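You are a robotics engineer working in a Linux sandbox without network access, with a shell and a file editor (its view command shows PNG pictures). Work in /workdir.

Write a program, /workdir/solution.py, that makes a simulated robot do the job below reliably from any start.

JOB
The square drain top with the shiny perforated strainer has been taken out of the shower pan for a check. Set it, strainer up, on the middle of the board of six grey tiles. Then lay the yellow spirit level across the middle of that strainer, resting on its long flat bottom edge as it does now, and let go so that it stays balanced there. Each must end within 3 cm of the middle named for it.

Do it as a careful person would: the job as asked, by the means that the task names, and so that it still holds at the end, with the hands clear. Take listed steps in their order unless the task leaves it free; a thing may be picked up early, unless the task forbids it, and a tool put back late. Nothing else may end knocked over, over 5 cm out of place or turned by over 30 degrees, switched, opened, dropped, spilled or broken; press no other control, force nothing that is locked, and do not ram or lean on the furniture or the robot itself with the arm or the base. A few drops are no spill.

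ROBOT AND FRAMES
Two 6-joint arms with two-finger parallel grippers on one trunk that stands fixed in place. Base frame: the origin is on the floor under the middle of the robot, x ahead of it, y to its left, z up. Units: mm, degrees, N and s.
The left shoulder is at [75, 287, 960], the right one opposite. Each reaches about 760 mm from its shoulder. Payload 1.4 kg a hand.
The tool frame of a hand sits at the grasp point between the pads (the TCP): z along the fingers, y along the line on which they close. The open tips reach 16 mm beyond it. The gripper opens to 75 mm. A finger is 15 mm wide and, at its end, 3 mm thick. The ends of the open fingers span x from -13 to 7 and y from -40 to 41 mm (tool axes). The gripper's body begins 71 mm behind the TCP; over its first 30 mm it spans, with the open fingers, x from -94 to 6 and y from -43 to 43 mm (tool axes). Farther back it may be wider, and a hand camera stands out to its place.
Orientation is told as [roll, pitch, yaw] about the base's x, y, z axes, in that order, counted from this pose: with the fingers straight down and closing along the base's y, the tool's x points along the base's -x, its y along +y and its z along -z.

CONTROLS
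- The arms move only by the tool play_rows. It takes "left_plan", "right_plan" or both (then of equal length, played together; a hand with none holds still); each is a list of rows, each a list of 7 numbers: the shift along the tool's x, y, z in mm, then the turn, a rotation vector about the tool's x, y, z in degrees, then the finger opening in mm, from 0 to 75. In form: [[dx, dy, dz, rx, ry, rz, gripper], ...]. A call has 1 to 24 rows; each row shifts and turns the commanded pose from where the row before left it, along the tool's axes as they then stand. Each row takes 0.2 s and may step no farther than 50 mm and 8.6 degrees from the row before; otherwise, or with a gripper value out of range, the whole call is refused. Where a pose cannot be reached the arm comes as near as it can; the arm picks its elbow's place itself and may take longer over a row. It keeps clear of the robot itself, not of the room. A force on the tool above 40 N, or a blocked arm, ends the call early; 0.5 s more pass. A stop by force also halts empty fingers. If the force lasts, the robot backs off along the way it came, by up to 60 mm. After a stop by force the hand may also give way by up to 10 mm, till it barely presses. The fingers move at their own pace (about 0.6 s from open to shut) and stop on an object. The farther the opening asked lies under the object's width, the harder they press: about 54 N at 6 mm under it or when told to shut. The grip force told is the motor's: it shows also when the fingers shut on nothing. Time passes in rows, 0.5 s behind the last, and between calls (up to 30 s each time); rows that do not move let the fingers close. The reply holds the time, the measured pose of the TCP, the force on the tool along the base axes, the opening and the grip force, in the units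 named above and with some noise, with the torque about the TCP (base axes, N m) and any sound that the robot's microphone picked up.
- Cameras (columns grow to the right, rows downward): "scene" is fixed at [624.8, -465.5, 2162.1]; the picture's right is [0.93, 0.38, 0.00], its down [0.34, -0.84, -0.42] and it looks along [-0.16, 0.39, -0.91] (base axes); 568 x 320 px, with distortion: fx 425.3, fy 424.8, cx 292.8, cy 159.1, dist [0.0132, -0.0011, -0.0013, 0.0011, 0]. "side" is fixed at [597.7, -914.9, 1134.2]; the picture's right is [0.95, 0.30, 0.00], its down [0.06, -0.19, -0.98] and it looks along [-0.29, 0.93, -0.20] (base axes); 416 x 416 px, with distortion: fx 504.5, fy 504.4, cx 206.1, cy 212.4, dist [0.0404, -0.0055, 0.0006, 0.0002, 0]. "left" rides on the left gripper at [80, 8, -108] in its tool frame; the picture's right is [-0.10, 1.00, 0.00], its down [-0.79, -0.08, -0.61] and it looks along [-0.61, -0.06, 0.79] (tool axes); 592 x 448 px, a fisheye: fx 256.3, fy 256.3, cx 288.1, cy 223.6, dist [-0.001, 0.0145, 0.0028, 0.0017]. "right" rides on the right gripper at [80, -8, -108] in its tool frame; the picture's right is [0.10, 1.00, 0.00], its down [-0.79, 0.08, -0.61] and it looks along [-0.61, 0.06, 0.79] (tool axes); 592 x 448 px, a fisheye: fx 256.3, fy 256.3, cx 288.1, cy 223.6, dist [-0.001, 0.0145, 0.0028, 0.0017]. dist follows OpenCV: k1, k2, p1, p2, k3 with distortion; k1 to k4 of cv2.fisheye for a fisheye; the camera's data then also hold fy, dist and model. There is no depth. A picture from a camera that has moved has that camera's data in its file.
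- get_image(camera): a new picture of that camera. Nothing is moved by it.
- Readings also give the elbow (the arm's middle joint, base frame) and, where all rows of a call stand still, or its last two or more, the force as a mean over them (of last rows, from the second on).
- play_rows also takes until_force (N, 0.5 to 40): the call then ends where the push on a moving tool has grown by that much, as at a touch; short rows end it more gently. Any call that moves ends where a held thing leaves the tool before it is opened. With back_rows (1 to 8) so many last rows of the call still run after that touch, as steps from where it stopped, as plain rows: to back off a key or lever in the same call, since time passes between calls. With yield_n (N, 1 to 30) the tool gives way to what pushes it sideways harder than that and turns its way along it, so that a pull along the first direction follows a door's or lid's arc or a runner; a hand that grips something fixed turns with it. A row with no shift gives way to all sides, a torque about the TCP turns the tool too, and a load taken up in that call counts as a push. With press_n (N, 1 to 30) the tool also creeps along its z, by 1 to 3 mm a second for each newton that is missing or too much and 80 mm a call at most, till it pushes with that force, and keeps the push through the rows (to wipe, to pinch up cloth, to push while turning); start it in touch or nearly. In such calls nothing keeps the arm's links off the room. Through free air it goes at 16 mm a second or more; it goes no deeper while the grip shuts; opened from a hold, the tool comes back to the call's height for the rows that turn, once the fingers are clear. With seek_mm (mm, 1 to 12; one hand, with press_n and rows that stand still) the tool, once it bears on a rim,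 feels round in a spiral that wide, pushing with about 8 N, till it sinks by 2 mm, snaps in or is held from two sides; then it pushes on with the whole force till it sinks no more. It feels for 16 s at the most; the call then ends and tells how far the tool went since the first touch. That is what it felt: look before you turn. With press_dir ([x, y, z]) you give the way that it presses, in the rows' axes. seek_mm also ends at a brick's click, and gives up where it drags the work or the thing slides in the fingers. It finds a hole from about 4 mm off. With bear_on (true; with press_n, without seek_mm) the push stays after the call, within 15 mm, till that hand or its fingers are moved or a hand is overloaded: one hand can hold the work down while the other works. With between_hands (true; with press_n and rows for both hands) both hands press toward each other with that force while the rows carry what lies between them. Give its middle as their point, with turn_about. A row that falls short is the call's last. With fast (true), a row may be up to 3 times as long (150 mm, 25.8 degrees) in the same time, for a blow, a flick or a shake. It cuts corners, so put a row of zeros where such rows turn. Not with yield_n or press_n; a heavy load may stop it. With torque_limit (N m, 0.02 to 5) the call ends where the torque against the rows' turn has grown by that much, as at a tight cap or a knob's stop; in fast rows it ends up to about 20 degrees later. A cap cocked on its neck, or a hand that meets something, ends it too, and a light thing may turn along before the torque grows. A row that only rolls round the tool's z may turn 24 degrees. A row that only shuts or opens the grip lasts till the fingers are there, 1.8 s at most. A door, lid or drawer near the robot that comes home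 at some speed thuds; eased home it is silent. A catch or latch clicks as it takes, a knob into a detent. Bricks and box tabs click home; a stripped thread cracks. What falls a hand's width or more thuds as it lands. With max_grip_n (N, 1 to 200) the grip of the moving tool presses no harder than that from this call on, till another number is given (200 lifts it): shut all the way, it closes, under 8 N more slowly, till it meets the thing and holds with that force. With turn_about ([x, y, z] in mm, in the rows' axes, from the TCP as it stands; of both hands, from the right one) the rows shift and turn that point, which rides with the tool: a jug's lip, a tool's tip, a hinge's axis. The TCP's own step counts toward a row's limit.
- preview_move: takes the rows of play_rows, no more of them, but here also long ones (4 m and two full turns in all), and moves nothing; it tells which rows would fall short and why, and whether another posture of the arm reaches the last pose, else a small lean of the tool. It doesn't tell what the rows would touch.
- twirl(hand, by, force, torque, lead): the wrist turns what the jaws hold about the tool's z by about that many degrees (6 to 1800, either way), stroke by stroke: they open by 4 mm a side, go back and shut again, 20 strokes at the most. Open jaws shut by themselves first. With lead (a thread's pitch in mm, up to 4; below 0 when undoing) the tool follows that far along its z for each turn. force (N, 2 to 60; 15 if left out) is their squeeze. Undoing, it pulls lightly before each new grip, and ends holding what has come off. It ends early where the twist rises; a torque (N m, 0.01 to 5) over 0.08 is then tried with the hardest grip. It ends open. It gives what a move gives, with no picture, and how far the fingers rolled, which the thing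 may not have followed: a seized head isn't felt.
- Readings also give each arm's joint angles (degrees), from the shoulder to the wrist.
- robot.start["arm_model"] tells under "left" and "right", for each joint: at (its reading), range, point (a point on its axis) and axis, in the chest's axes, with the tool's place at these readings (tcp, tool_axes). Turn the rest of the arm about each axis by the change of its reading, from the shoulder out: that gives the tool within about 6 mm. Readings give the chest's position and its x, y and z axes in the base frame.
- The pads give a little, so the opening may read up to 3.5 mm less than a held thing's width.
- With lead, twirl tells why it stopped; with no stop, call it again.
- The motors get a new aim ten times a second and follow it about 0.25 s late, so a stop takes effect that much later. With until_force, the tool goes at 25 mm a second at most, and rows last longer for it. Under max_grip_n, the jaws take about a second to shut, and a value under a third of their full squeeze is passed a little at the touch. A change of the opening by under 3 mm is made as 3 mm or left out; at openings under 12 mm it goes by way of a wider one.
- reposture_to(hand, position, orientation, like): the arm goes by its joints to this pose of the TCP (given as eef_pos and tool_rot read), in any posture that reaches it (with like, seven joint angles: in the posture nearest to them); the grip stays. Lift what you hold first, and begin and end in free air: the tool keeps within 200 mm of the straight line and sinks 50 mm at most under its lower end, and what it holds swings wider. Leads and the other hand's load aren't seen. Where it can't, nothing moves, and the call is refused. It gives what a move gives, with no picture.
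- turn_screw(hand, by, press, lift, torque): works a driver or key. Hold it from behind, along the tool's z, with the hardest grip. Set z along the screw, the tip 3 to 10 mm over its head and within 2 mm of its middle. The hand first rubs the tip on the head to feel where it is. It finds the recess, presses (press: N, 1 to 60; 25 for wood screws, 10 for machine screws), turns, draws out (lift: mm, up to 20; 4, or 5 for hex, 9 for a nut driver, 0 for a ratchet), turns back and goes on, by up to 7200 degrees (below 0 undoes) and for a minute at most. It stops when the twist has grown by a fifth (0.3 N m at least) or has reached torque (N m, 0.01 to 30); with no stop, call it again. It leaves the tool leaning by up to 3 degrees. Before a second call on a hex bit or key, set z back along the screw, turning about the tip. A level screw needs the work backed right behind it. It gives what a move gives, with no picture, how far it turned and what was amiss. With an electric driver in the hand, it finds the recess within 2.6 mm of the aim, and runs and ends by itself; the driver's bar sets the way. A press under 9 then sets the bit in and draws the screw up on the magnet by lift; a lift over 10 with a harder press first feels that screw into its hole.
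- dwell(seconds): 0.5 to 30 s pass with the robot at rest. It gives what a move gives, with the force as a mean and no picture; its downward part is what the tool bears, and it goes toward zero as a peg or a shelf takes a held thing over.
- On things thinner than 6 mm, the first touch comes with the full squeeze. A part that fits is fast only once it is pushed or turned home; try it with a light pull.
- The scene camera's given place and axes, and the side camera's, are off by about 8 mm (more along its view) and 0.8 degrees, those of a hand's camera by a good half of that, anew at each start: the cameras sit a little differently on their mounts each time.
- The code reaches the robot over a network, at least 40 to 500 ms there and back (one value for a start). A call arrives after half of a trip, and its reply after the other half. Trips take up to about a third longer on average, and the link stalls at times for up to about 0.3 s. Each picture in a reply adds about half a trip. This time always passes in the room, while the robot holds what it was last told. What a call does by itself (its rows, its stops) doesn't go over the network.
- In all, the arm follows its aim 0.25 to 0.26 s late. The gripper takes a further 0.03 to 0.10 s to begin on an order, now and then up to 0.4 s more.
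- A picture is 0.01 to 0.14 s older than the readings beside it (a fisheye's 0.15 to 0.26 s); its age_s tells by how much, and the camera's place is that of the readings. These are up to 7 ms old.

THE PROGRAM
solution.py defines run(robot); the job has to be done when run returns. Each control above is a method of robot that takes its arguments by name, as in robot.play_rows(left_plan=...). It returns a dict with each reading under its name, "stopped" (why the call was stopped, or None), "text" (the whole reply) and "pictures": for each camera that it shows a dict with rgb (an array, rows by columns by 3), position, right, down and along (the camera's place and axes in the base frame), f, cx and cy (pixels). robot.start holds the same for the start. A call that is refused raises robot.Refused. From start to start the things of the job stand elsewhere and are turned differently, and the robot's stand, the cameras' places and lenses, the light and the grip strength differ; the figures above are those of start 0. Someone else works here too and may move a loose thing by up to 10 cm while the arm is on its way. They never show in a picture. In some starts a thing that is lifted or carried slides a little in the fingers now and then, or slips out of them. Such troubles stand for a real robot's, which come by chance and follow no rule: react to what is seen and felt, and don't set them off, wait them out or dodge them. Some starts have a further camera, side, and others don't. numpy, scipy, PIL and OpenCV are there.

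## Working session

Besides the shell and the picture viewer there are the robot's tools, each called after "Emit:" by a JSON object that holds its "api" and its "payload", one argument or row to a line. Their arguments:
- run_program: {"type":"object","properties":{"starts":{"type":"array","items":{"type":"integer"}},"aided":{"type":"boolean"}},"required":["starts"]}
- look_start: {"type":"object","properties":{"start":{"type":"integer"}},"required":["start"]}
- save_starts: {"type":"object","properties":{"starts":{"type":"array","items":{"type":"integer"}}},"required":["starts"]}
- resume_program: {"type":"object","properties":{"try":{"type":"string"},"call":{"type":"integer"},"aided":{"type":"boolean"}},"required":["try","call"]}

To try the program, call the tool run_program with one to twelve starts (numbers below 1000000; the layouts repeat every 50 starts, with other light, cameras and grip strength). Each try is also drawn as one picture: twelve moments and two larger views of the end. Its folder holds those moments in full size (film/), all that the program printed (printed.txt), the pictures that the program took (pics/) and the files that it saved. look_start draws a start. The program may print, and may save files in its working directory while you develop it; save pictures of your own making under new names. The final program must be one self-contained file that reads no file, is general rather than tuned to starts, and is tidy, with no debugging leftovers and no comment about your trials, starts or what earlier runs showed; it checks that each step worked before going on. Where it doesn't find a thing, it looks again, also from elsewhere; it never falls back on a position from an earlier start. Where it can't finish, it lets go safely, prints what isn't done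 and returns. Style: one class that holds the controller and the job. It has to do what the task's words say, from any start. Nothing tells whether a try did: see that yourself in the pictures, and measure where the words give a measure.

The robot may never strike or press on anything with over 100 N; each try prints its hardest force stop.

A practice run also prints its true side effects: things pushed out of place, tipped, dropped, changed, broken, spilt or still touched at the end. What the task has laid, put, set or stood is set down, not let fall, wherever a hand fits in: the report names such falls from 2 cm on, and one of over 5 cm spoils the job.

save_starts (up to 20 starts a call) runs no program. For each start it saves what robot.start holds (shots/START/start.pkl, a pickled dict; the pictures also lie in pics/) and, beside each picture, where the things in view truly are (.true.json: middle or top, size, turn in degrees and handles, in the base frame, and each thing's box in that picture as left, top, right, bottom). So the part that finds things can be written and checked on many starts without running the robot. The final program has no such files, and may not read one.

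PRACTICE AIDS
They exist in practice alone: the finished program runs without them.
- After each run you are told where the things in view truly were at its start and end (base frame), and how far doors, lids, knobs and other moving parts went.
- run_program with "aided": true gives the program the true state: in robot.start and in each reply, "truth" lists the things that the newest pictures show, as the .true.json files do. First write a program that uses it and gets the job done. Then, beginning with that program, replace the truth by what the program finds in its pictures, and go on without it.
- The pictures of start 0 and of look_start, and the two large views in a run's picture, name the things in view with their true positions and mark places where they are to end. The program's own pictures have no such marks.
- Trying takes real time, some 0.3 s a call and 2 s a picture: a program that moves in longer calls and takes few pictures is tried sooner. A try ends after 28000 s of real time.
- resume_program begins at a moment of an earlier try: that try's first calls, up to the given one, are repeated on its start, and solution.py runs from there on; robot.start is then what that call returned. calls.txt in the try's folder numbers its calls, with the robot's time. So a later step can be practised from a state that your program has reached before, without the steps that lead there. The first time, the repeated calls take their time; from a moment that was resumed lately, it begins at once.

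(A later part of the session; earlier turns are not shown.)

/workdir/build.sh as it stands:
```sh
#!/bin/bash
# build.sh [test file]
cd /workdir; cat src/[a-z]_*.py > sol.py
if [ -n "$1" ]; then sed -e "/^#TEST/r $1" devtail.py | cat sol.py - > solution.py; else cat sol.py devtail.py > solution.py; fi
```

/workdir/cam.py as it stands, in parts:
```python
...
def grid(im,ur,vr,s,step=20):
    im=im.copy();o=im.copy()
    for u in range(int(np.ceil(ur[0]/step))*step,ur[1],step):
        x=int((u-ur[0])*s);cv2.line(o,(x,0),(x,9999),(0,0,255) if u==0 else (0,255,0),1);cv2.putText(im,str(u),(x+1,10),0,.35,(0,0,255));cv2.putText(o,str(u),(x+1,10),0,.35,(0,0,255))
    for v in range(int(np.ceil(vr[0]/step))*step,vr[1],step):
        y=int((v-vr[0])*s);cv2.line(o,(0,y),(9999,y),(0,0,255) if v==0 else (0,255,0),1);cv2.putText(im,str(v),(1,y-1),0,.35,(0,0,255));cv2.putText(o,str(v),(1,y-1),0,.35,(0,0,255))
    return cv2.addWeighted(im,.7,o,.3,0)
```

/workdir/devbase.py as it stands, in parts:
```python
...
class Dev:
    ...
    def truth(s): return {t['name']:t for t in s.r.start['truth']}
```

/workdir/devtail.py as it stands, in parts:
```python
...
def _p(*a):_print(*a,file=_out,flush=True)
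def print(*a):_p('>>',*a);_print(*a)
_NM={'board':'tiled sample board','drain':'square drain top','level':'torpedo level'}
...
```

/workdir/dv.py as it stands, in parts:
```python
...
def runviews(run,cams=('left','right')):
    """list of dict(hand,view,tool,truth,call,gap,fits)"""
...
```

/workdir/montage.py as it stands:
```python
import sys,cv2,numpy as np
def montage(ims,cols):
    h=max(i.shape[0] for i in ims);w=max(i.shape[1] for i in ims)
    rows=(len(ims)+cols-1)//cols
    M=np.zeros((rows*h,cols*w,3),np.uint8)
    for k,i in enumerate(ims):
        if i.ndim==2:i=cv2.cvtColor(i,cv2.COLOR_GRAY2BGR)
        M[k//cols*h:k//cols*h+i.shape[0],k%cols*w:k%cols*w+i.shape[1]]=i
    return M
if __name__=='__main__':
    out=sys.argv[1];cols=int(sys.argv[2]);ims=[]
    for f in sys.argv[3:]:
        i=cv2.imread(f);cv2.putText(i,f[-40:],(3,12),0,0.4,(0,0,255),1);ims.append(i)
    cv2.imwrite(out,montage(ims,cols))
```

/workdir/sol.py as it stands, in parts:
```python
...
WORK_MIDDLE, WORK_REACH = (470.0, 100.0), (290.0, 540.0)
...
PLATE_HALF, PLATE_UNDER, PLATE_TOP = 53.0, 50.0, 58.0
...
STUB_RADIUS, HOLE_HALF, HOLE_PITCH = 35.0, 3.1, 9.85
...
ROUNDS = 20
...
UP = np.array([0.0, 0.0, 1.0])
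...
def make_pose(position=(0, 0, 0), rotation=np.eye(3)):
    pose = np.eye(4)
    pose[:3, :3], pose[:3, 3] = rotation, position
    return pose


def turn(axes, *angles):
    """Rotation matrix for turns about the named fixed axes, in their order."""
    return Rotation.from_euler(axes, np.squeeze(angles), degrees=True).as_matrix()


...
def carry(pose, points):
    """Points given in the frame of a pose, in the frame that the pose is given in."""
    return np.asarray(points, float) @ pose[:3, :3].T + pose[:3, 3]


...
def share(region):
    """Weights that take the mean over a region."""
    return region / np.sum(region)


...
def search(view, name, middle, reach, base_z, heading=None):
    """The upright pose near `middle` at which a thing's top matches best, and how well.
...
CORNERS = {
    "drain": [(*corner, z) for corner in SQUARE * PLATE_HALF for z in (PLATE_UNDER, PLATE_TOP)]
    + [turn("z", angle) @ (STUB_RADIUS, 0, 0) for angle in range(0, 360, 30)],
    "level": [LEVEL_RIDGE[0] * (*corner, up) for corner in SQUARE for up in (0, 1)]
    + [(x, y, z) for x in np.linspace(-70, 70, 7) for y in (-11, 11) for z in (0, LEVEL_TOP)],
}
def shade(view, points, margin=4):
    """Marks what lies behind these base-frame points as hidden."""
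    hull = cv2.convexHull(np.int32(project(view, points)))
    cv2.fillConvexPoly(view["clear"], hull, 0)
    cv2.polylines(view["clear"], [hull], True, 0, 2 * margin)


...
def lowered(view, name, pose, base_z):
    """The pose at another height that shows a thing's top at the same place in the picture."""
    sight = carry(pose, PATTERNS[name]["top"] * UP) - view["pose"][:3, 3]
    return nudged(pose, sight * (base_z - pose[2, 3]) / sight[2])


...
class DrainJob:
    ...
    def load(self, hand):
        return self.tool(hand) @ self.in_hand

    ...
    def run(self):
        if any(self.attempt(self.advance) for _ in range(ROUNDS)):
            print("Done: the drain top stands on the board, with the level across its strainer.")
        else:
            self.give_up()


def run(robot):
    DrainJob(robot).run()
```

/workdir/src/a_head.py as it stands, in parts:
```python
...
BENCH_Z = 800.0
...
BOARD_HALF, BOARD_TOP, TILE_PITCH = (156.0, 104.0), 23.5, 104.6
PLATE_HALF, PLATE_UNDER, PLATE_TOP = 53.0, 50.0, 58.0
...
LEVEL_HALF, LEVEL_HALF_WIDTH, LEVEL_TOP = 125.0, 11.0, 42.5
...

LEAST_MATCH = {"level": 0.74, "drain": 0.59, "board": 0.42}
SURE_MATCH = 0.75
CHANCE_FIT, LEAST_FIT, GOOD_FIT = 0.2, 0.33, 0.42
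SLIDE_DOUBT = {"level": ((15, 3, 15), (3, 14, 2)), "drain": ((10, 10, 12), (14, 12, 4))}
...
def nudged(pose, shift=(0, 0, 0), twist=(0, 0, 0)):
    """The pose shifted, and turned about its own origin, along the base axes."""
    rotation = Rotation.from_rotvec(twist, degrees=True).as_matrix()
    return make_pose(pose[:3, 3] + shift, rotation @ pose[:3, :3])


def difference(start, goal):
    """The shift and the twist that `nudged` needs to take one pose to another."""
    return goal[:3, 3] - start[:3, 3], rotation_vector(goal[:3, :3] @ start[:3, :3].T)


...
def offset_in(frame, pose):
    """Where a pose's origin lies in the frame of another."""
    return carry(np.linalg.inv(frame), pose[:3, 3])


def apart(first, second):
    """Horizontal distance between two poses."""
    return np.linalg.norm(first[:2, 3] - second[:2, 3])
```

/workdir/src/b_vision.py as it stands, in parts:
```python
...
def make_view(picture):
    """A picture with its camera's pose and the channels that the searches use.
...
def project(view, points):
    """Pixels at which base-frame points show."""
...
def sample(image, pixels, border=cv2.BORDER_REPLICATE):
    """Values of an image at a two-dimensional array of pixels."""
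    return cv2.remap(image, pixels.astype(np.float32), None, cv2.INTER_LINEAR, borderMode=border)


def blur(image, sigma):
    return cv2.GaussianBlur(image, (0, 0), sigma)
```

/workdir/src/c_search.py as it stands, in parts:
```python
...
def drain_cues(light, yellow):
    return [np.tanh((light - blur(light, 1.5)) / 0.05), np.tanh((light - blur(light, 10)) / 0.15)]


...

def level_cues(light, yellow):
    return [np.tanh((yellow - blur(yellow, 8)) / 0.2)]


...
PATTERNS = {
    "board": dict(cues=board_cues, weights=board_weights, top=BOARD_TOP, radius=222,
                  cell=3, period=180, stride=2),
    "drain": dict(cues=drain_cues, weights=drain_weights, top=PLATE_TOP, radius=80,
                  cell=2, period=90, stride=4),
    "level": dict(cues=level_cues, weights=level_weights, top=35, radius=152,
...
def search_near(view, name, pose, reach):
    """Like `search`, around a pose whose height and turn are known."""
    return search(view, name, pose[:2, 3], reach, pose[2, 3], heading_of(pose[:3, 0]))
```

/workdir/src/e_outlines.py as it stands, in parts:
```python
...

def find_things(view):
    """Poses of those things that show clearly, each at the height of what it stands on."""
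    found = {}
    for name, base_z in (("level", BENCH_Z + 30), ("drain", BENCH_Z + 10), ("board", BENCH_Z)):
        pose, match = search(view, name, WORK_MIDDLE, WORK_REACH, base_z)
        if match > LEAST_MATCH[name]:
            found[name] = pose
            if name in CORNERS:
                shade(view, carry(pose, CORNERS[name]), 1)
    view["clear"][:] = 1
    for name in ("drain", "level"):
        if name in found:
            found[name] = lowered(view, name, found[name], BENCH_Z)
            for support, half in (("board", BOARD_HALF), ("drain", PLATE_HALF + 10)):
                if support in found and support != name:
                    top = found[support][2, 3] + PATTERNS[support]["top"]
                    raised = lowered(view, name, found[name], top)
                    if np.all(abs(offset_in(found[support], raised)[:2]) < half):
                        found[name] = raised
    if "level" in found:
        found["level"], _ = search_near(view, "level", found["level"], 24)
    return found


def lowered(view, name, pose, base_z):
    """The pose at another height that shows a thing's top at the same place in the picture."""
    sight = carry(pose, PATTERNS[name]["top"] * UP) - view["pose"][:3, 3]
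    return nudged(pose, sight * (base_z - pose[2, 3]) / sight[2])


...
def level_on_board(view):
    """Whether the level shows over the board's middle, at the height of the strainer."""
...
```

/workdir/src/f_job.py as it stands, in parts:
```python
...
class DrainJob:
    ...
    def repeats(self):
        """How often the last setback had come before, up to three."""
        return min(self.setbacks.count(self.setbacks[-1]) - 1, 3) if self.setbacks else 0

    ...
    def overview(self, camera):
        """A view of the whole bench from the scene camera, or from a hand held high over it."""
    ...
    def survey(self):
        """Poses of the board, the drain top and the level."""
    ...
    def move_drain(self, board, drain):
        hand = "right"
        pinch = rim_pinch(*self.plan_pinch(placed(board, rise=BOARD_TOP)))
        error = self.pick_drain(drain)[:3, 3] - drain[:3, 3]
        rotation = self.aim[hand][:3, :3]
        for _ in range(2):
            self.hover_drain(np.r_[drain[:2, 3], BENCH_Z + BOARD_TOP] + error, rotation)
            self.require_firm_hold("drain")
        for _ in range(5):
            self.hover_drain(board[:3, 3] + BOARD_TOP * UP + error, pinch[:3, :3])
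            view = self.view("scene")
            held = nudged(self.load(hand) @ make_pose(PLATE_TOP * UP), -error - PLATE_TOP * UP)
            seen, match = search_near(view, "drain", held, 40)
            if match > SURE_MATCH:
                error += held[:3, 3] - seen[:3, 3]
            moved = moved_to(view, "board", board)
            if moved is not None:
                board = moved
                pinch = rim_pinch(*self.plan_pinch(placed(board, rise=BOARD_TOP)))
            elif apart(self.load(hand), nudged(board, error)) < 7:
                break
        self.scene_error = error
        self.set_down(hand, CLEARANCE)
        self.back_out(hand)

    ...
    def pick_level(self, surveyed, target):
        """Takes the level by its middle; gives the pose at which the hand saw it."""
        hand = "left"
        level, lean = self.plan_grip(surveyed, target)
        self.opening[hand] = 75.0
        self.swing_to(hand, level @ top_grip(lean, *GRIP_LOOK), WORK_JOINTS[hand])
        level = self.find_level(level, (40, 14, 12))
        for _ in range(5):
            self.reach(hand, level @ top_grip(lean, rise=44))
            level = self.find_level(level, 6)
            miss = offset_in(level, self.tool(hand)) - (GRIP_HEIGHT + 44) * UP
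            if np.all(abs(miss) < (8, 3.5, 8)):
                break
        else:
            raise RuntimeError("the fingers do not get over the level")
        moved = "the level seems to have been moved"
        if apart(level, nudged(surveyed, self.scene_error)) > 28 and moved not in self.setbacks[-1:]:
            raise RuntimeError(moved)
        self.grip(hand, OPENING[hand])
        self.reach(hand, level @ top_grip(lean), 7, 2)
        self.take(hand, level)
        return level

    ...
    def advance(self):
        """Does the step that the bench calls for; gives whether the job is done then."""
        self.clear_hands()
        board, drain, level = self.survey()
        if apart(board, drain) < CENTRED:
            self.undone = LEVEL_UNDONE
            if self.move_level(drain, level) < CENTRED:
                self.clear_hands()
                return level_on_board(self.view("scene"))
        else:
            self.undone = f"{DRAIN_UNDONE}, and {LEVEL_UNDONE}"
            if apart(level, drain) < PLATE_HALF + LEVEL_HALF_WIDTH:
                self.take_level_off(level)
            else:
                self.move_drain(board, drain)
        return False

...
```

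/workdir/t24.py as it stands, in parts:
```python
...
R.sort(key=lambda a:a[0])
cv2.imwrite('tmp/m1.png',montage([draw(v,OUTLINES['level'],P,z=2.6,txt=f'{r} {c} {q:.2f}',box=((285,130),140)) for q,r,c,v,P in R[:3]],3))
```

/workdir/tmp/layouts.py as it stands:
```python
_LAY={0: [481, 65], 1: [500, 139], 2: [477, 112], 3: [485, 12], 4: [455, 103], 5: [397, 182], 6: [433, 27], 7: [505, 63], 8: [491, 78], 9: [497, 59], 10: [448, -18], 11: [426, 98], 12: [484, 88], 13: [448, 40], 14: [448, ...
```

```bash
cd /workdir && cat > t28.py <<'E'
from dv import *
ims=[]
for run in('013_start77','014_start77','016_start102','014_start54','017_start116','015_start62'):
  V=runviews(run,('scene',))
  for o in (V[0],[o for o in V if abs(o['truth']['drain']['centre'][2]-852)<2][0]):
    v=o['view'];c=np.array(o['truth']['drain']['centre'],float);p,m=search(v,'drain',c[:2],50,c[2]-29)
    u=project(v,carry(p,58*UP)).astype(int);im=v['rgb'][u[1]-32:u[1]+32,u[0]-32:u[0]+32,::-1].astype(np.uint8)
    im=cv2.resize(im,(256,256),interpolation=cv2.INTER_CUBIC);cv2.putText(im,f'{run[4:]} {m:.2f}',(3,14),0,.5,(0,0,255),2);ims.append(im)
cv2.imwrite('tmp/m1.png',montage(ims,6))
E
python t28.py
```

```text
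(no output)
```

View /workdir/tmp/m1.png

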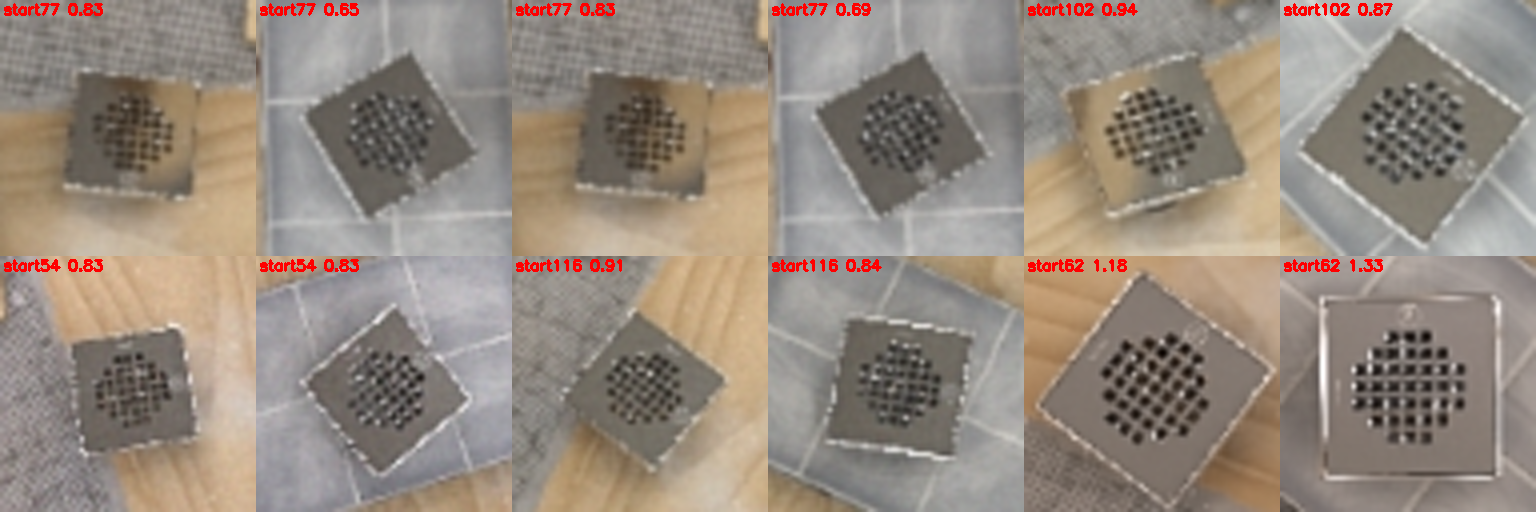

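```bash
cd /workdir && cat > t29.py <<'E'
from dv import *
B=[]
for r in sorted(glob.glob('runs/01[1-7]*')):
    run=r[5:]
    if any(k in run for k in('109','159')):continue
    try:V=runviews(run,('scene',))
    except Exception as e:print(run,e);continue
    if not V:continue
    v=V[0]['view'];c=np.array(V[0]['truth']['board']['centre'],float);p,m=search(v,'board',c[:2],50,800);off=p[:2,3]-c[:2];seen=set()
    for o in V:
        if 'drain' not in o['fresh']:continue
        t=o['truth']['drain'];c=np.array(t['centre'],float);L=o['truth']['level']['centre']
        kind='bench' if c[2]<832 else 'held' if c[2]>855 else 'under' if L[2]>895 and np.hypot(L[0]-c[0],L[1]-c[1])<30 else 'board'
        if kind in seen and kind!='held':continue
        seen.add(kind);v=o['view']
        B.append(dict(run=run,kind=kind,c=np.r_[c[:2]+off,c[2]-29],yaw=t['yaw']+78,pic={k:(v[k].astype(np.uint8) if k=='rgb' else v[k]) for k in v if k not in('light','yellow','clear','pose','least_share')}))
pickle.dump(B,open('tmp/scenebench.pkl','wb'))
import collections;print(collections.Counter(b['kind'] for b in B))
E
python t29.py; sed -n 1,50p src/c_search.py | grep -n "drain" 
```

```text
Counter({'held': 104, 'bench': 74, 'board': 74, 'under': 68})
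24:def drain_cues(light, yellow):
28:def drain_weights(x, y):
```

```bash
cd /workdir && cat > t30.py <<'E'
from dv import *
from multiprocessing import Pool
cv2.setNumThreads(1)
B=pickle.load(open('tmp/scenebench.pkl','rb'))
def comps(x,y):
    i,j=np.round(x/HOLE_PITCH),np.round(y/HOLE_PITCH);off=np.maximum(abs(x-i*HOLE_PITCH),abs(y-j*HOLE_PITCH));field=i*i+j*j<=10
    out=np.maximum(abs(x),abs(y))-PLATE_HALF;rim,plain=share(abs(out+1.5)<1.5),share(abs(out+8)<2.5)
    smooth=share((np.hypot(x,y)>41)&(out<-7))
    return [(0,share(field&(off>4))-share(field&(off<2.5))),(0,rim-plain),(1,share(~field&(out<-6))-share(field)),(2,share(field)-smooth),(2,rim-smooth)]
half,cell=40,2
fine=cell*(np.arange(3*(2*half+1))-3*half-1)/3;grid=np.stack(np.meshgrid(fine,fine,indexing='ij'),-1)
K={a:[(c,np.float32(l.reshape(81,3,-1,3).sum(axis=(1,3)))) for c,l in comps(*np.moveaxis(grid@turn('z',a)[:2,:2],-1,0))] for a in range(0,90,4)}
WS=np.array([[.6,.25,.4,0,0],[.6,.25,.4,.5,0],[.5,.25,.3,.8,0],[.3,.25,.3,.8,.2],[.3,.15,.2,1,.3],[.4,.25,.4,.6,.3],[0,0,0,1,0],[.3,.3,.5,.8,0]])
def one(b):
    v=make_view(b['pic']);z=810 if b['kind']!='held' else b['c'][2]
    if b['kind']=='under':
        p,m=search(v,'level',b['c'][:2],60,830);shade(v,carry(p,CORNERS['level']),1)
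    c=lowered(v,'drain',make_pose(b['c']),z)[:2,3]
    mid,reach=(WORK_MIDDLE,WORK_REACH) if b['kind']!='held' else (c,44)
    counts=(np.broadcast_to(reach,2)/cell).astype(int)+half
    xs,ys=(mid[i]+cell*np.arange(-counts[i],counts[i]+1) for i in range(2))
    px=project(v,np.stack(np.meshgrid(xs,ys,[z+58.],indexing='ij'),-1)[:,:,0]);clear=sample(v['clear'],px,cv2.BORDER_CONSTANT)
    light=blur(sample(v['light'],px),.6);fine_=np.tanh((light-blur(light,1.5))/.05)
    cues=[np.float32(q*clear) for q in(fine_,np.tanh((light-blur(light,10))/.15),2*blur(abs(fine_),1)-1)]
    best=None
    for a,ks in K.items():
        M=np.array([cv2.matchTemplate(cues[ci],k,cv2.TM_CCORR) for ci,k in ks])/np.maximum(cv2.matchTemplate(clear,np.float32(share(abs(.6*ks[0][1]+.25*ks[1][1]))),cv2.TM_CCORR),.6)
        S=np.tensordot(WS,M,1);best=S if best is None else np.maximum(best,S)
    D=np.hypot(xs[half:-half,None]-c[0],ys[None,half:-half]-c[1])
    return [(s[D<12].max(),s[D>70].max() if b['kind']!='held' else 0,D.ravel()[s.argmax()]) for s in best]
with Pool(2) as p:R=np.array(p.map(one,B))
pickle.dump(R,open('tmp/r30.pkl','wb'))
np.set_printoptions(precision=2)
for w in range(len(WS)):
    print(WS[w])
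    for k in('bench','board','under','held'):
        r=R[[b['kind']==k for b in B],w];print('  ',k,'true',np.percentile(r[:,0],[0,5,50]),'false',np.percentile(r[:,1],[50,95,100]),'err',np.percentile(r[:,2],[50,90,100]).round(),(r[:,2]>14).sum())
E
time python t30.py
```

```text
[0.6  0.25 0.4  0.   0.  ]
   bench true [0.8  0.84 1.21] false [0.4  0.47 0.53] err [4. 6. 7.] 0
   board true [0.61 0.81 1.12] false [0.41 0.49 0.53] err [2. 3. 4.] 0
   under true [0.23 0.31 0.79] false [0.4  0.47 0.53] err [  2.  35. 432.] 9
   held true [0.21 0.25 0.85] false [0. 0. 0.] err [ 4. 34. 48.] 19
[0.6  0.25 0.4  0.5  0.  ]
   bench true [1.14 1.22 1.78] false [0.59 0.71 0.77] err [4. 6. 7.] 0
   board true [0.95 1.27 1.71] false [0.6  0.73 0.77] err [2. 3. 4.] 0
   under true [0.54 0.61 1.26] false [0.6  0.69 0.79] err [  2.   4. 565.] 4
   held true [0.39 0.58 1.26] false [0. 0. 0.] err [ 4.  6. 37.] 6
[0.5  0.25 0.3  0.8  0.  ]
   bench true [1.21 1.35 1.93] false [0.68 0.83 0.87] err [4. 6. 7.] 0
   board true [1.09 1.44 1.89] false [0.68 0.82 0.87] err [2. 3. 4.] 0
   under true [0.67 0.81 1.44] false [0.7  0.82 0.92] err [  2.   4. 565.] 3
   held true [0.51 0.72 1.38] false [0. 0. 0.] err [ 4.  6. 36.] 2
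[0.3  0.25 0.3  0.8  0.2 ]
   bench true [1.12 1.29 1.81] false [0.67 0.8  0.85] err [4. 6. 7.] 0
   board true [1.06 1.38 1.79] false [0.67 0.79 0.86] err [2. 3. 4.] 0
   under true [0.77 0.87 1.48] false [0.7  0.84 0.87] err [  2.   3. 563.] 1
   held true [0.53 0.8  1.32] false [0. 0. 0.] err [ 4.  6. 36.] 2
[0.3  0.15 0.2  1.   0.3 ]
   bench true [1.18 1.44 1.99] false [0.75 0.86 0.97] err [3. 6. 7.] 0
   board true [1.21 1.55 2.01] false [0.74 0.87 0.94] err [2. 3. 4.] 0
   under true [0.86 1.03 1.65] false [0.78 0.93 1.06] err [2. 3. 4.] 0
   held true [0.62 0.97 1.47] false [0. 0. 0.] err [ 4.  6. 36.] 1
[0.4  0.25 0.4  0.6  0.3 ]
   bench true [1.15 1.3  1.85] false [0.63 0.76 0.89] err [4. 6. 7.] 0
   board true [1.06 1.38 1.83] false [0.64 0.75 0.89] err [2. 3. 4.] 0
   under true [0.75 0.85 1.51] false [0.65 0.79 0.89] err [  2.   3. 565.] 1
   held true [0.48 0.79 1.36] false [0. 0. 0.] err [ 4.  6. 36.] 2
[0. 0. 0. 1. 0.]
   bench true [0.64 0.82 1.17] false [0.63 0.74 0.83] err [4. 6. 8.] 0
   board true [0.69 0.87 1.19] false [0.63 0.75 0.8 ] err [  2.   4. 564.] 1
   under true [0.49 0.65 0.98] false [0.65 0.79 0.94] err [  2.  25. 561.] 8
   held true [0.38 0.55 0.83] false [0. 0. 0.] err [ 3.  6. 37.] 3
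[0.3 0.3 0.5 0.8 0. ]
   bench true [1.14 1.26 1.82] false [0.75 0.9  0.97] err [4. 6. 7.] 0
   board true [0.93 1.26 1.76] false [0.76 0.89 0.98] err [  2.   3. 564.] 1
   under true [0.65 0.69 1.42] false [0.77 0.89 1.03] err [  2.   4. 585.] 6
   held true [0.39 0.61 1.27] false [0. 0. 0.] err [ 4.  6. 40.] 8
real	2m55.887s
user	5m40.542s
sys	0m4.539s
```

```bash
cd /workdir && python - <<'E'
import pickle,numpy as np
B=pickle.load(open('tmp/scenebench.pkl','rb'));R=pickle.load(open('tmp/r30.pkl','rb'))
h=np.array([b['kind']=='held' for b in B]);r=R[h,4]
print([(round(a/2,2),round(e)) for a,_,e in sorted(r.tolist())[:16]], 'worst err of the rest',np.sort(r[r[:,0]>1.06,2])[-4:].round())
E
python - <<'E'
def sub(fn, old, new):
    t=open(fn).read()
    assert t.count(old)==1, (fn, old, t.count(old))
    open(fn,'w').write(t.replace(old,new))
a='/workdir/src/a_head.py'; c='/workdir/src/c_search.py'; f='/workdir/src/f_job.py'; e='/workdir/src/e_outlines.py'
t=open(c).read();i=t.index('def drain_cues');j=t.index('def level_cues')
t=t[:i]+'''def drain_cues(light, yellow):
    fine = np.tanh((light - blur(light, 1.5)) / 0.05)
    return [fine, np.tanh((light - blur(light, 10)) / 0.15), 2 * blur(abs(fine), 1) - 1]


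def drain_weights(x, y):
    """A round, busy field of dark holes in a smooth plate with a shiny rim."""
    i, j = np.round(x / HOLE_PITCH), np.round(y / HOLE_PITCH)
    off = np.maximum(abs(x - i * HOLE_PITCH), abs(y - j * HOLE_PITCH))
    field = i * i + j * j <= 10
    out = np.maximum(abs(x), abs(y)) - PLATE_HALF
    bars, holes = share(field & (off > 4)), share(field & (off < 2.5))
    rim, border = share(abs(out + 1.5) < 1.5), share(abs(out + 8) < 2.5)
    smooth = share((np.hypot(x, y) > 41) & (out < -7))
    return [0.15 * (bars - holes) + 0.075 * (rim - border),
            0.1 * (share(~field & (out < -6)) - share(field)),
            0.5 * share(field) + 0.15 * rim - 0.65 * smooth]


'''+t[j:]
open(c,'w').write(t)
sub(a,'"drain": 0.59','"drain": 0.53')
sub(a,'SURE_MATCH = 0.75\n','')
sub(f,'if match > SURE_MATCH:','if match > LEAST_MATCH["drain"]:')
E
grep -n "def survey" -A18 src/f_job.py; grep -n "def overview" -A13 src/f_job.py; grep -n "def moved_to" -A20 src/e_outlines.py; grep -n OVERVIEW src/a_head.py
```

```text
[(0.31, 36), (0.35, 4), (0.35, 6), (0.44, 4), (0.45, 4), (0.48, 4), (0.49, 0), (0.5, 2), (0.51, 4), (0.53, 6), (0.53, 4), (0.53, 0), (0.54, 3), (0.55, 4), (0.55, 4), (0.56, 0)] worst err of the rest [6. 6. 7. 7.]
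278:    def survey(self):
279-        """Poses of the board, the drain top and the level."""
280-        found = {}
281-        for camera in ("scene", "left", "right"):
282-            seen = find_things(self.overview(camera))
283-            both = [name for name in ("drain", "board") if name in found and name in seen]
284-            offset = found[both[0]][:3, 3] - seen[both[0]][:3, 3] if both else np.zeros(3)
285-            found = {name: nudged(pose, offset * (1, 1, 0)) for name, pose in seen.items()} | found
286-            if len(found) == 3:
287-                return found["board"], found["drain"], found["level"]
288-        missing = " and the ".join(name for name in PATTERNS if name not in found)
289-        raise RuntimeError(f"the {missing} cannot be seen")
290-
291-    # ------------------------------------------------------------ the drain top
292-
293-    def plan_pinch(self, foot, corner=None):
294-        """Heading and pitch of a flat pinch, near a corner, that leaves the joints room."""
295-        places = ((PINCH_DISTANCE, 0), (PINCH_DISTANCE, 50), *PINCH_APPROACH[:2])
296-        best = (-np.inf, None)
267:    def overview(self, camera):
268-        """A view of the whole bench from the scene camera, or from a hand held high over it."""
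269-        if camera not in HANDS:
270-            return self.view(camera)
271-        self.opening[camera] = 75.0
272-        place = OVERVIEWS[camera] + np.random.uniform(-OVERVIEW_SPREAD, OVERVIEW_SPREAD)
273-        self.swing_to(camera, make_pose(place, turn("y", -30) @ FINGERS_DOWN), WORK_JOINTS["left"])
274-        view = self.view(camera)
275-        self.park(camera)
276-        return view
277-
278-    def survey(self):
279-        """Poses of the board, the drain top and the level."""
280-        found = {}
119:def moved_to(view, name, pose):
120-    """The pose at which a thing shows now if it has been moved from this one, or else None."""
121-    now, match = search(view, name, pose[:2, 3], 130, pose[2, 3])
122-    _, old_match = search_near(view, name, pose, 6)
123-    clearly = match > max(0.9 * LEAST_MATCH[name], old_match + 0.08)
124-    return now if clearly and apart(now, pose) > 12 else None
125-
126-
127-def level_on_board(view):
128-    """Whether the level shows over the board's middle, at the height of the strainer."""
129-    level, match = search(view, "level", WORK_MIDDLE, WORK_REACH, BENCH_Z + BOARD_TOP + PLATE_TOP)
130-    shade(view, carry(level, CORNERS["level"]), 1)
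131-    shade(view, carry(nudged(level, -PLATE_TOP * UP), CORNERS["drain"]), 1)
132-    board, board_match = search(view, "board", level[:2, 3], 130, BENCH_Z)
133-    seen = match > LEAST_MATCH["level"] and board_match > LEAST_MATCH["board"]
134-    return seen and apart(level, board) < 30
32:OVERVIEWS = {"left": (400.0, 240.0, 1050.0), "right": (400.0, -160.0, 1050.0)}
33:OVERVIEW_SPREAD = np.array([70.0, 80.0, 20.0])
```

```bash
cd /workdir && python - <<'E'
def sub(fn, old, new):
    t=open(fn).read()
    assert t.count(old)==1, (fn, old, t.count(old))
    open(fn,'w').write(t.replace(old,new))
a='src/a_head.py'; c='src/c_search.py'; f='src/f_job.py'; e='src/e_outlines.py'
t=open(e).read();i=t.index('def find_things');j=t.index('def lowered')
t=t[:i]+'''def find_things(view, strictness):
    """Poses, at guessed heights, of those things that show clearly."""
    view, found = dict(view, clear=view["clear"].copy()), {}
    for name, base_z in (("level", BENCH_Z + 30), ("drain", BENCH_Z + 10), ("board", BENCH_Z)):
        pose, match = search(view, name, WORK_MIDDLE, WORK_REACH, base_z)
        if match > strictness * LEAST_MATCH[name]:
            found[name] = pose
            if name in CORNERS:
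                shade(view, carry(pose, CORNERS[name]), 1)
    return found


def stack_up(views, poses):
    """Poses of the board, the drain top and the level, each at the height of what it stands on."""
    stack = {"board": poses["board"]}
    for name in ("drain", "level"):
        pose = lowered(views[name], name, poses[name], BENCH_Z)
        for support, under in stack.items():
            raised = lowered(views[name], name, pose, under[2, 3] + PATTERNS[support]["top"])
            if np.all(abs(offset_in(under, raised)[:2]) < SUPPORT_HALF[support]):
                pose = raised
        stack[name] = pose
    level, _ = search_near(views["level"], "level", stack["level"], 24)
    return stack["board"], stack["drain"], level


'''+t[j:]
open(e,'w').write(t)
sub(a,'''
HANDS = ''','''SUPPORT_HALF = {"board": BOARD_HALF, "drain": PLATE_HALF + LEVEL_HALF_WIDTH}

HANDS = ''')
sub(a,'"left": (400.0, 240.0, 1050.0)','"left": (360.0, 240.0, 1050.0)')
t=open(f).read();i=t.index('    def survey');j=t.index('        missing = ')
t=t[:i]+'''    def survey(self):
        """Poses of the board, the drain top and the level, in the scene camera's reckoning."""
        views, found = {}, {}
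        for camera in ("scene", *HANDS):
            view = self.overview(camera)
            seen = find_things(view, 1 - 0.08 * self.repeats())
            both = [name for name in ("board", "drain") if name in found and name in seen]
            offset = difference(seen[both[0]], found[both[0]])[0] if both else np.zeros(3)
            view["pose"] = nudged(view["pose"], offset)
            for name in seen.keys() - found.keys():
                views[name], found[name] = view, nudged(seen[name], offset)
            if len(found) == len(PATTERNS):
                return stack_up(views, found)
'''+t[j:]
open(f,'w').write(t)
sub(f,'if apart(level, drain) < PLATE_HALF + LEVEL_HALF_WIDTH:','if level[2, 3] > drain[2, 3] + PLATE_UNDER:')
E
./build.sh; awk 'length>100{print FILENAME": "FNR": "length": "$0}' src/*.py; cat > t31.py <<'E'
from dv import *
from multiprocessing import Pool
cv2.setNumThreads(1)
B=[b for b in pickle.load(open('tmp/scenebench.pkl','rb')) if b['kind']!='held']
def one(b):
    v=make_view(b['pic']);F=find_things(v,1)
    if len(F)<3:return b['run'],b['kind'],list(F)
    bo,d,l=stack_up(dict.fromkeys(F,v),F)
    return b['run'],b['kind'],np.linalg.norm(d[:2,3]-b['c'][:2]),d[2,3]-b['c'][2],l[2,3],level_on_board(make_view(b['pic'])) if b['kind']=='under' else None
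with Pool(2) as p:R=p.map(one,B)
print([r for r in R if len(r)==3]);R=[r for r in R if len(r)>3]
for k in('bench','board','under'):
    r=[x for x in R if x[1]==k];print(k,len(r),np.max([x[2] for x in r]).round(),np.abs([x[3] for x in r]).max(),set(x[4] for x in r),set(x[5] for x in r))
E
time python t31.py
```

```text
src/f_job.py: 409: 101:         if apart(level, nudged(surveyed, self.scene_error)) > 28 and moved not in self.setbacks[-1:]:
[('013_start73', 'under', ['level', 'board']), ('014_start61', 'under', ['level', 'board']), ('014_start77', 'under', ['level', 'board']), ('017_start115', 'under', ['level', 'board'])]
bench 74 7.0 0.0 {np.float64(800.0)} {None}
board 74 4.0 0.5 {np.float64(800.0)} {None}
under 64 4.0 0.5 {np.float64(881.5)} {np.True_}
real	7m36.257s
user	14m7.529s
sys	0m2.350s
```

```bash
cd /workdir && python - <<'E'
f='src/f_job.py';t=open(f).read()
old='''        moved = "the level seems to have been moved"
        if apart(level, nudged(surveyed, self.scene_error)) > 28 and moved not in self.setbacks[-1:]:
            raise RuntimeError(moved)
'''
new='''        moved, expected = "the level seems to have been moved", nudged(surveyed, self.scene_error)
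        if apart(level, expected) > 28 and moved not in self.setbacks[-1:]:
            raise RuntimeError(moved)
'''
assert old in t;open(f,'w').write(t.replace(old,new))
E
cat tmp/layouts.py > tmp/test3.py && cat >> tmp/test3.py <<'E'
_search2=search
def search(v,name,*a,**k):
    p,q=_search2(v,name,*a,**k)
    return (p,.1) if v['least_share']<1 and (name,_S) in(('drain',9),('board',8)) else (p,q)
class _Test(_Dev):
    k=0
    def __init__(s,r):
        global _S,ROUNDS
        c=r.truth[_NM['board']]['centre'][:2];_S=min(_LAY,key=lambda k:np.abs(np.subtract(_LAY[k],c)).sum());_p('LAYOUT',_S)
        if _S in(8,9):ROUNDS=6
        super().__init__(r)
    def survey(s):
        b,d,l=super().survey();s.k+=1;m=_S
        if s.k==1 and m==3:d=nudged(d,(-30,25,0),(0,0,20))
        return b,d,l
_Job=_Test
E
./build.sh tmp/test3.py
```

```text
(no output)
```

Emit:
{"api": "run_program", "payload": {
  "starts": [115,209,208,203,122,123,124,125,126,127,128,129],
  "aided": true
}}

```text
start 115: the program ran to its end; ended at 203 s after 95 calls; force stops 0; side effects: none; picture: runs/018_start115/film.png
truly, at the start (base frame, mm): square drain top middle [580.0, -170.0, 829.0], turned -90.0 degrees; tiled sample board middle [519.0, 86.0, 812.0], turned 77.0 degrees; torpedo level middle [545.0, 316.0, 821.0], turned 0.0 degrees; cement board middle [530.0, -655.0, 806.0], turned -90.0 degrees; direction switch middle [486.0, -805.0, 827.0], slid to 0.0 (shut 0.0, open 14.0)
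truly, at the end (base frame, mm): square drain top middle [527.0, 88.0, 852.0], turned -65.0 degrees; tiled sample board middle [519.0, 86.0, 812.0], turned 77.0 degrees; torpedo level middle [527.0, 82.0, 903.0], turned -25.0 degrees; cement board middle [530.0, -655.0, 806.0], turned -90.0 degrees; direction switch middle [486.0, -805.0, 827.0], slid to 0.0 (shut 0.0, open 14.0); cordless driver middle [470.0, -886.0, 826.0], turned 6.0 degrees
truly, parts that move: direction switch slides from 0 (shut) to 14 (open) mm: 0 at the start, 0 to 0 on the way, 0 at the end; gauge power button slides from 0 (shut) to 2 (open) mm: -0 at the start, -0 to -0 on the way, -0 at the end
Done: the drain top stands on the board, with the level across its strainer.

start 209: the program ran to its end; ended at 416 s after 108 calls; force stops 0; side effects: none; picture: runs/018_start209/film.png
truly, at the start (base frame, mm): square drain top middle [580.0, -220.0, 829.0], turned -90.0 degrees; tiled sample board middle [497.0, 59.0, 812.0], turned 180.0 degrees; torpedo level middle [482.0, 346.0, 821.0], turned 0.0 degrees; cement board middle [530.0, -705.0, 806.0], turned -90.0 degrees; chrome strainer middle [580.0, -220.0, 856.0], turned -90.0 degrees
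truly, at the end (base frame, mm): square drain top middle [490.0, 59.0, 852.0], turned -58.0 degrees; tiled sample board middle [497.0, 59.0, 812.0], turned 180.0 degrees; torpedo level middle [482.0, 346.0, 821.0], turned 0.0 degrees; cement board middle [530.0, -705.0, 806.0], turned -90.0 degrees
Setback: the drain is not where it was.
Setback: the drain is not where it was.
Setback: the drain is not where it was.
Setback: the drain is not where it was.
Setback: the drain is not where it was.
Not done: the drain top is not set on the middle of the board, and the level is not laid across the middle of the strainer.

start 208: the program ran to its end; ended at 444 s after 197 calls; force stops 0; side effects: none; picture: runs/018_start208/film.png
truly, at the start (base frame, mm): square drain top middle [580.0, -220.0, 829.0], turned -90.0 degrees; tiled sample board middle [491.0, 78.0, 812.0], turned 169.0 degrees; torpedo level middle [503.0, 380.0, 821.0], turned 0.0 degrees; front left screw middle [410.0, -635.0, 798.0], turned -90.0 degrees; cement board middle [530.0, -705.0, 806.0], turned -90.0 degrees; chrome strainer middle [580.0, -220.0, 856.0], turned -90.0 degrees
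truly, at the end (base frame, mm): square drain top middle [482.0, 94.0, 852.0], turned -62.0 degrees; tiled sample board middle [491.0, 78.0, 812.0], turned 169.0 degrees; torpedo level middle [502.0, 379.0, 822.0], turned -1.0 degrees; front left screw middle [410.0, -635.0, 798.0], turned -90.0 degrees; cement board middle [530.0, -705.0, 806.0], turned -90.0 degrees
truly, parts that move: gauge power button slides from 0 (shut) to 2 (open) mm: -0 at the start, -0 to -0 on the way, -0 at the end
Setback: the board cannot be seen.
Setback: the board cannot be seen.
Not done: the drain top is not set on the middle of the board, and the level is not laid across the middle of the strainer.

start 203: the program ran to its end; ended at 206 s after 97 calls; force stops 0; side effects: none; picture: runs/018_start203/film.png
truly, at the start (base frame, mm): square drain top middle [580.0, -220.0, 829.0], turned -90.0 degrees; tiled sample board middle [485.0, 12.0, 812.0], turned 177.0 degrees; torpedo level middle [456.0, 303.0, 821.0], turned 0.0 degrees; cement board middle [530.0, -705.0, 806.0], turned -90.0 degrees; chrome strainer middle [580.0, -220.0, 856.0], turned -90.0 degrees
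truly, at the end (base frame, mm): square drain top middle [494.0, 12.0, 852.0], turned -65.0 degrees; tiled sample board middle [485.0, 12.0, 812.0], turned 177.0 degrees; torpedo level middle [486.0, 13.0, 903.0], turned -32.0 degrees; cement board middle [530.0, -705.0, 806.0], turned -90.0 degrees
truly, parts that move: gauge power button slides from 0 (shut) to 2 (open) mm: -0 at the start, -0 to -0 on the way, -0 at the end
Done: the drain top stands on the board, with the level across its strainer.

start 122: the program ran to its end; ended at 214 s after 97 calls; force stops 0; side effects: none; picture: runs/018_start122/film.png
truly, at the start (base frame, mm): square drain top middle [480.0, -270.0, 829.0], turned -90.0 degrees; tiled sample board middle [360.0, 3.0, 812.0], turned 80.0 degrees; torpedo level middle [401.0, 295.0, 821.0], turned 0.0 degrees; chrome strainer middle [480.0, -270.0, 856.0], turned -90.0 degrees; cement board middle [430.0, -755.0, 806.0], turned -90.0 degrees; height block middle [625.0, -425.0, 806.0], turned -12.0 degrees
truly, at the end (base frame, mm): square drain top middle [370.0, 6.0, 852.0], turned -45.0 degrees; tiled sample board middle [360.0, 3.0, 812.0], turned 80.0 degrees; torpedo level middle [369.0, 6.0, 903.0], turned -44.0 degrees; cement board middle [430.0, -755.0, 806.0], turned -90.0 degrees
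truly, parts that move: gauge power button slides from 0 (shut) to 2 (open) mm: -0 at the start, -0 to -0 on the way, -0 at the end; direction switch slides from 0 (shut) to 14 (open) mm: 0 at the start, 0 to 0 on the way, 0 at the end
Done: the drain top stands on the board, with the level across its strainer.

start 123: the program ran to its end; ended at 200 s after 95 calls; force stops 0; side effects: none; picture: runs/018_start123/film.png
truly, at the start (base frame, mm): square drain top middle [530.0, -170.0, 829.0], turned -90.0 degrees; tiled sample board middle [436.0, 133.0, 812.0], turned -178.0 degrees; torpedo level middle [438.0, 468.0, 821.0], turned 0.0 degrees; cement board middle [480.0, -655.0, 806.0], turned -90.0 degrees; chrome strainer middle [530.0, -170.0, 856.0], turned -90.0 degrees; direction switch middle [436.0, -805.0, 827.0], slid to 0.0 (shut 0.0, open 14.0)
truly, at the end (base frame, mm): square drain top middle [439.0, 142.0, 852.0], turned -54.0 degrees; tiled sample board middle [436.0, 133.0, 812.0], turned -178.0 degrees; torpedo level middle [437.0, 143.0, 903.0], turned -22.0 degrees; cement board middle [480.0, -655.0, 806.0], turned -90.0 degrees; direction switch middle [436.0, -805.0, 827.0], slid to 0.0 (shut 0.0, open 14.0); cordless driver middle [420.0, -886.0, 826.0], turned 6.0 degrees; clutch ring middle [487.0, -829.0, 827.0], turned to 0.0 degrees (shut 0.0, open 180.0)
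truly, parts that move: direction switch slides from 0 (shut) to 14 (open) mm: 0 at the start, 0 to 0 on the way, 0 at the end; clutch ring turns from 0 (shut) to 180 (open) degrees: 0 at the start, 0 to 0 on the way, 0 at the end; driver trigger slides from 0 (shut) to 8 (open) mm: -0 at the start, -0 to -0 on the way, -0 at the end; driver chuck turns from 0 (shut) to 360 (open) degrees: 0 at the start, 0 to 0 on the way, 0 at the end; gauge power button slides from 0 (shut) to 2 (open) mm: -0 at the start, -0 to -0 on the way, -0 at the end
Done: the drain top stands on the board, with the level across its strainer.

start 124: the program ran to its end; ended at 222 s after 96 calls; force stops 0; side effects: none; picture: runs/018_start124/film.png
truly, at the start (base frame, mm): square drain top middle [480.0, -170.0, 829.0], turned -90.0 degrees; tiled sample board middle [420.0, 115.0, 812.0], turned 98.0 degrees; torpedo level middle [334.0, 404.0, 821.0], turned 0.0 degrees; cement board middle [430.0, -655.0, 806.0], turned -90.0 degrees; chrome strainer middle [480.0, -170.0, 856.0], turned -90.0 degrees; front right screw middle [310.0, -725.0, 798.0], turned -90.0 degrees; height block middle [625.0, -325.0, 806.0], turned -12.0 degrees; direction switch middle [386.0, -805.0, 827.0], slid to 0.0 (shut 0.0, open 14.0)
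truly, at the end (base frame, mm): square drain top middle [427.0, 117.0, 852.0], turned -61.0 degrees; tiled sample board middle [420.0, 115.0, 812.0], turned 98.0 degrees; torpedo level middle [425.0, 116.0, 903.0], turned -27.0 degrees; cement board middle [430.0, -655.0, 806.0], turned -90.0 degrees; direction switch middle [386.0, -805.0, 827.0], slid to 0.0 (shut 0.0, open 14.0); cordless driver middle [370.0, -886.0, 826.0], turned 6.0 degrees; clutch ring middle [437.0, -829.0, 827.0], turned to 0.0 degrees (shut 0.0, open 180.0); driver chuck middle [470.0, -826.0, 827.0], turned to 0.0 degrees (shut 0.0, open 360.0)
truly, parts that move: direction switch slides from 0 (shut) to 14 (open) mm: 0 at the start, 0 to 0 on the way, 0 at the end; clutch ring turns from 0 (shut) to 180 (open) degrees: 0 at the start, 0 to 0 on the way, 0 at the end; driver trigger slides from 0 (shut) to 8 (open) mm: -0 at the start, -0 to -0 on the way, -0 at the end; driver chuck turns from 0 (shut) to 360 (open) degrees: 0 at the start, 0 to 0 on the way, 0 at the end; gauge power button slides from 0 (shut) to 2 (open) mm: -0 at the start, -0 to -0 on the way, -0 at the end
Done: the drain top stands on the board, with the level across its strainer.

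start 125: the program ran to its end; ended at 198 s after 93 calls; force stops 0; side effects: none; picture: runs/018_start125/film.png
truly, at the start (base frame, mm): square drain top middle [530.0, -220.0, 829.0], turned -90.0 degrees; tiled sample board middle [386.0, 46.0, 812.0], turned 88.0 degrees; torpedo level middle [449.0, 235.0, 821.0], turned 0.0 degrees; cement board middle [480.0, -705.0, 806.0], turned -90.0 degrees; chrome strainer middle [530.0, -220.0, 856.0], turned -90.0 degrees
truly, at the end (base frame, mm): square drain top middle [383.0, 48.0, 852.0], turned -48.0 degrees; tiled sample board middle [386.0, 46.0, 812.0], turned 88.0 degrees; torpedo level middle [383.0, 44.0, 903.0], turned -39.0 degrees; cement board middle [480.0, -705.0, 806.0], turned -90.0 degrees
truly, parts that move: direction switch slides from 0 (shut) to 14 (open) mm: 0 at the start, 0 to 0 on the way, 0 at the end
Done: the drain top stands on the board, with the level across its strainer.

start 126: the program ran to its end; ended at 192 s after 94 calls; force stops 0; side effects: none; picture: runs/018_start126/film.png
truly, at the start (base frame, mm): square drain top middle [580.0, -270.0, 829.0], turned -90.0 degrees; tiled sample board middle [489.0, -15.0, 812.0], turned -32.0 degrees; torpedo level middle [486.0, 241.0, 821.0], turned 0.0 degrees; chrome strainer middle [580.0, -270.0, 856.0], turned -90.0 degrees; cement board middle [530.0, -755.0, 806.0], turned -90.0 degrees
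truly, at the end (base frame, mm): square drain top middle [493.0, -15.0, 852.0], turned -61.0 degrees; tiled sample board middle [489.0, -15.0, 812.0], turned -32.0 degrees; torpedo level middle [494.0, -18.0, 903.0], turned -37.0 degrees; cement board middle [530.0, -755.0, 806.0], turned -90.0 degrees
truly, parts that move: gauge power button slides from 0 (shut) to 2 (open) mm: -0 at the start, -0 to -0 on the way, -0 at the end
Done: the drain top stands on the board, with the level across its strainer.

start 127: the program ran to its end; ended at 209 s after 96 calls; force stops 0; side effects: none; picture: runs/018_start127/film.png
truly, at the start (base frame, mm): square drain top middle [480.0, -170.0, 829.0], turned -90.0 degrees; tiled sample board middle [357.0, 68.0, 812.0], turned -2.0 degrees; torpedo level middle [399.0, 481.0, 821.0], turned 0.0 degrees; cement board middle [430.0, -655.0, 806.0], turned -90.0 degrees; front right screw middle [310.0, -725.0, 798.0], turned -90.0 degrees; chrome strainer middle [480.0, -170.0, 856.0], turned -90.0 degrees; height block middle [625.0, -325.0, 806.0], turned -12.0 degrees; direction switch middle [386.0, -805.0, 827.0], slid to 0.0 (shut 0.0, open 14.0)
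truly, at the end (base frame, mm): square drain top middle [359.0, 63.0, 852.0], turned -47.0 degrees; tiled sample board middle [357.0, 68.0, 812.0], turned -2.0 degrees; torpedo level middle [358.0, 64.0, 903.0], turned -37.0 degrees; cement board middle [430.0, -655.0, 806.0], turned -90.0 degrees; direction switch middle [386.0, -805.0, 827.0], slid to 0.0 (shut 0.0, open 14.0); cordless driver middle [370.0, -886.0, 826.0], turned 6.0 degrees; clutch ring middle [437.0, -829.0, 827.0], turned to 0.0 degrees (shut 0.0, open 180.0); driver chuck middle [470.0, -826.0, 827.0], turned to 0.0 degrees (shut 0.0, open 360.0)
truly, parts that move: direction switch slides from 0 (shut) to 14 (open) mm: 0 at the start, 0 to 0 on the way, 0 at the end; clutch ring turns from 0 (shut) to 180 (open) degrees: 0 at the start, 0 to 0 on the way, 0 at the end; driver trigger slides from 0 (shut) to 8 (open) mm: -0 at the start, -0 to -0 on the way, -0 at the end; driver chuck turns from 0 (shut) to 360 (open) degrees: 0 at the start, 0 to 0 on the way, 0 at the end; gauge power button slides from 0 (shut) to 2 (open) mm: -0 at the start, -0 to -0 on the way, -0 at the end
Done: the drain top stands on the board, with the level across its strainer.

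start 128: the program ran to its end; ended at 265 s after 130 calls; force stops 0; side effects: none; picture: runs/018_start128/film.png
truly, at the start (base frame, mm): square drain top middle [530.0, -220.0, 829.0], turned -90.0 degrees; tiled sample board middle [439.0, 62.0, 812.0], turned -163.0 degrees; torpedo level middle [387.0, 355.0, 821.0], turned 0.0 degrees; cement board middle [480.0, -705.0, 806.0], turned -90.0 degrees; chrome strainer middle [530.0, -220.0, 856.0], turned -90.0 degrees
truly, at the end (base frame, mm): square drain top middle [444.0, 66.0, 852.0], turned -55.0 degrees; tiled sample board middle [439.0, 62.0, 812.0], turned -163.0 degrees; torpedo level middle [444.0, 66.0, 903.0], turned -30.0 degrees; cement board middle [480.0, -705.0, 806.0], turned -90.0 degrees; direction switch middle [436.0, -855.0, 827.0], slid to 0.0 (shut 0.0, open 14.0)
truly, parts that move: direction switch slides from 0 (shut) to 14 (open) mm: 0 at the start, 0 to 0 on the way, 0 at the end; gauge power button slides from 0 (shut) to 2 (open) mm: -0 at the start, -0 to -0 on the way, -0 at the end
Setback: the left arm was stopped: stopped in row 1 (left hand): the held thing left the tool; the commanded pose is now the measured one.
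Setback: the left arm was stopped: stopped in row 3 (left hand): the held thing left the tool; the commanded pose is now the measured one.
Done: the drain top stands on the board, with the level across its strainer.

start 129: the program ran to its end; ended at 199 s after 93 calls; force stops 0; side effects: none; picture: runs/018_start129/film.png
truly, at the start (base frame, mm): square drain top middle [580.0, -220.0, 829.0], turned -90.0 degrees; tiled sample board middle [447.0, 53.0, 812.0], turned 89.0 degrees; torpedo level middle [532.0, 242.0, 821.0], turned 0.0 degrees; cement board middle [530.0, -705.0, 806.0], turned -90.0 degrees; chrome strainer middle [580.0, -220.0, 856.0], turned -90.0 degrees
truly, at the end (base frame, mm): square drain top middle [450.0, 57.0, 852.0], turned -52.0 degrees; tiled sample board middle [447.0, 53.0, 812.0], turned 89.0 degrees; torpedo level middle [451.0, 57.0, 903.0], turned -34.0 degrees; cement board middle [530.0, -705.0, 806.0], turned -90.0 degrees
truly, parts that move: gauge power button slides from 0 (shut) to 2 (open) mm: -0 at the start, -0 to -0 on the way, -0 at the end
Done: the drain top stands on the board, with the level across its strainer.
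```

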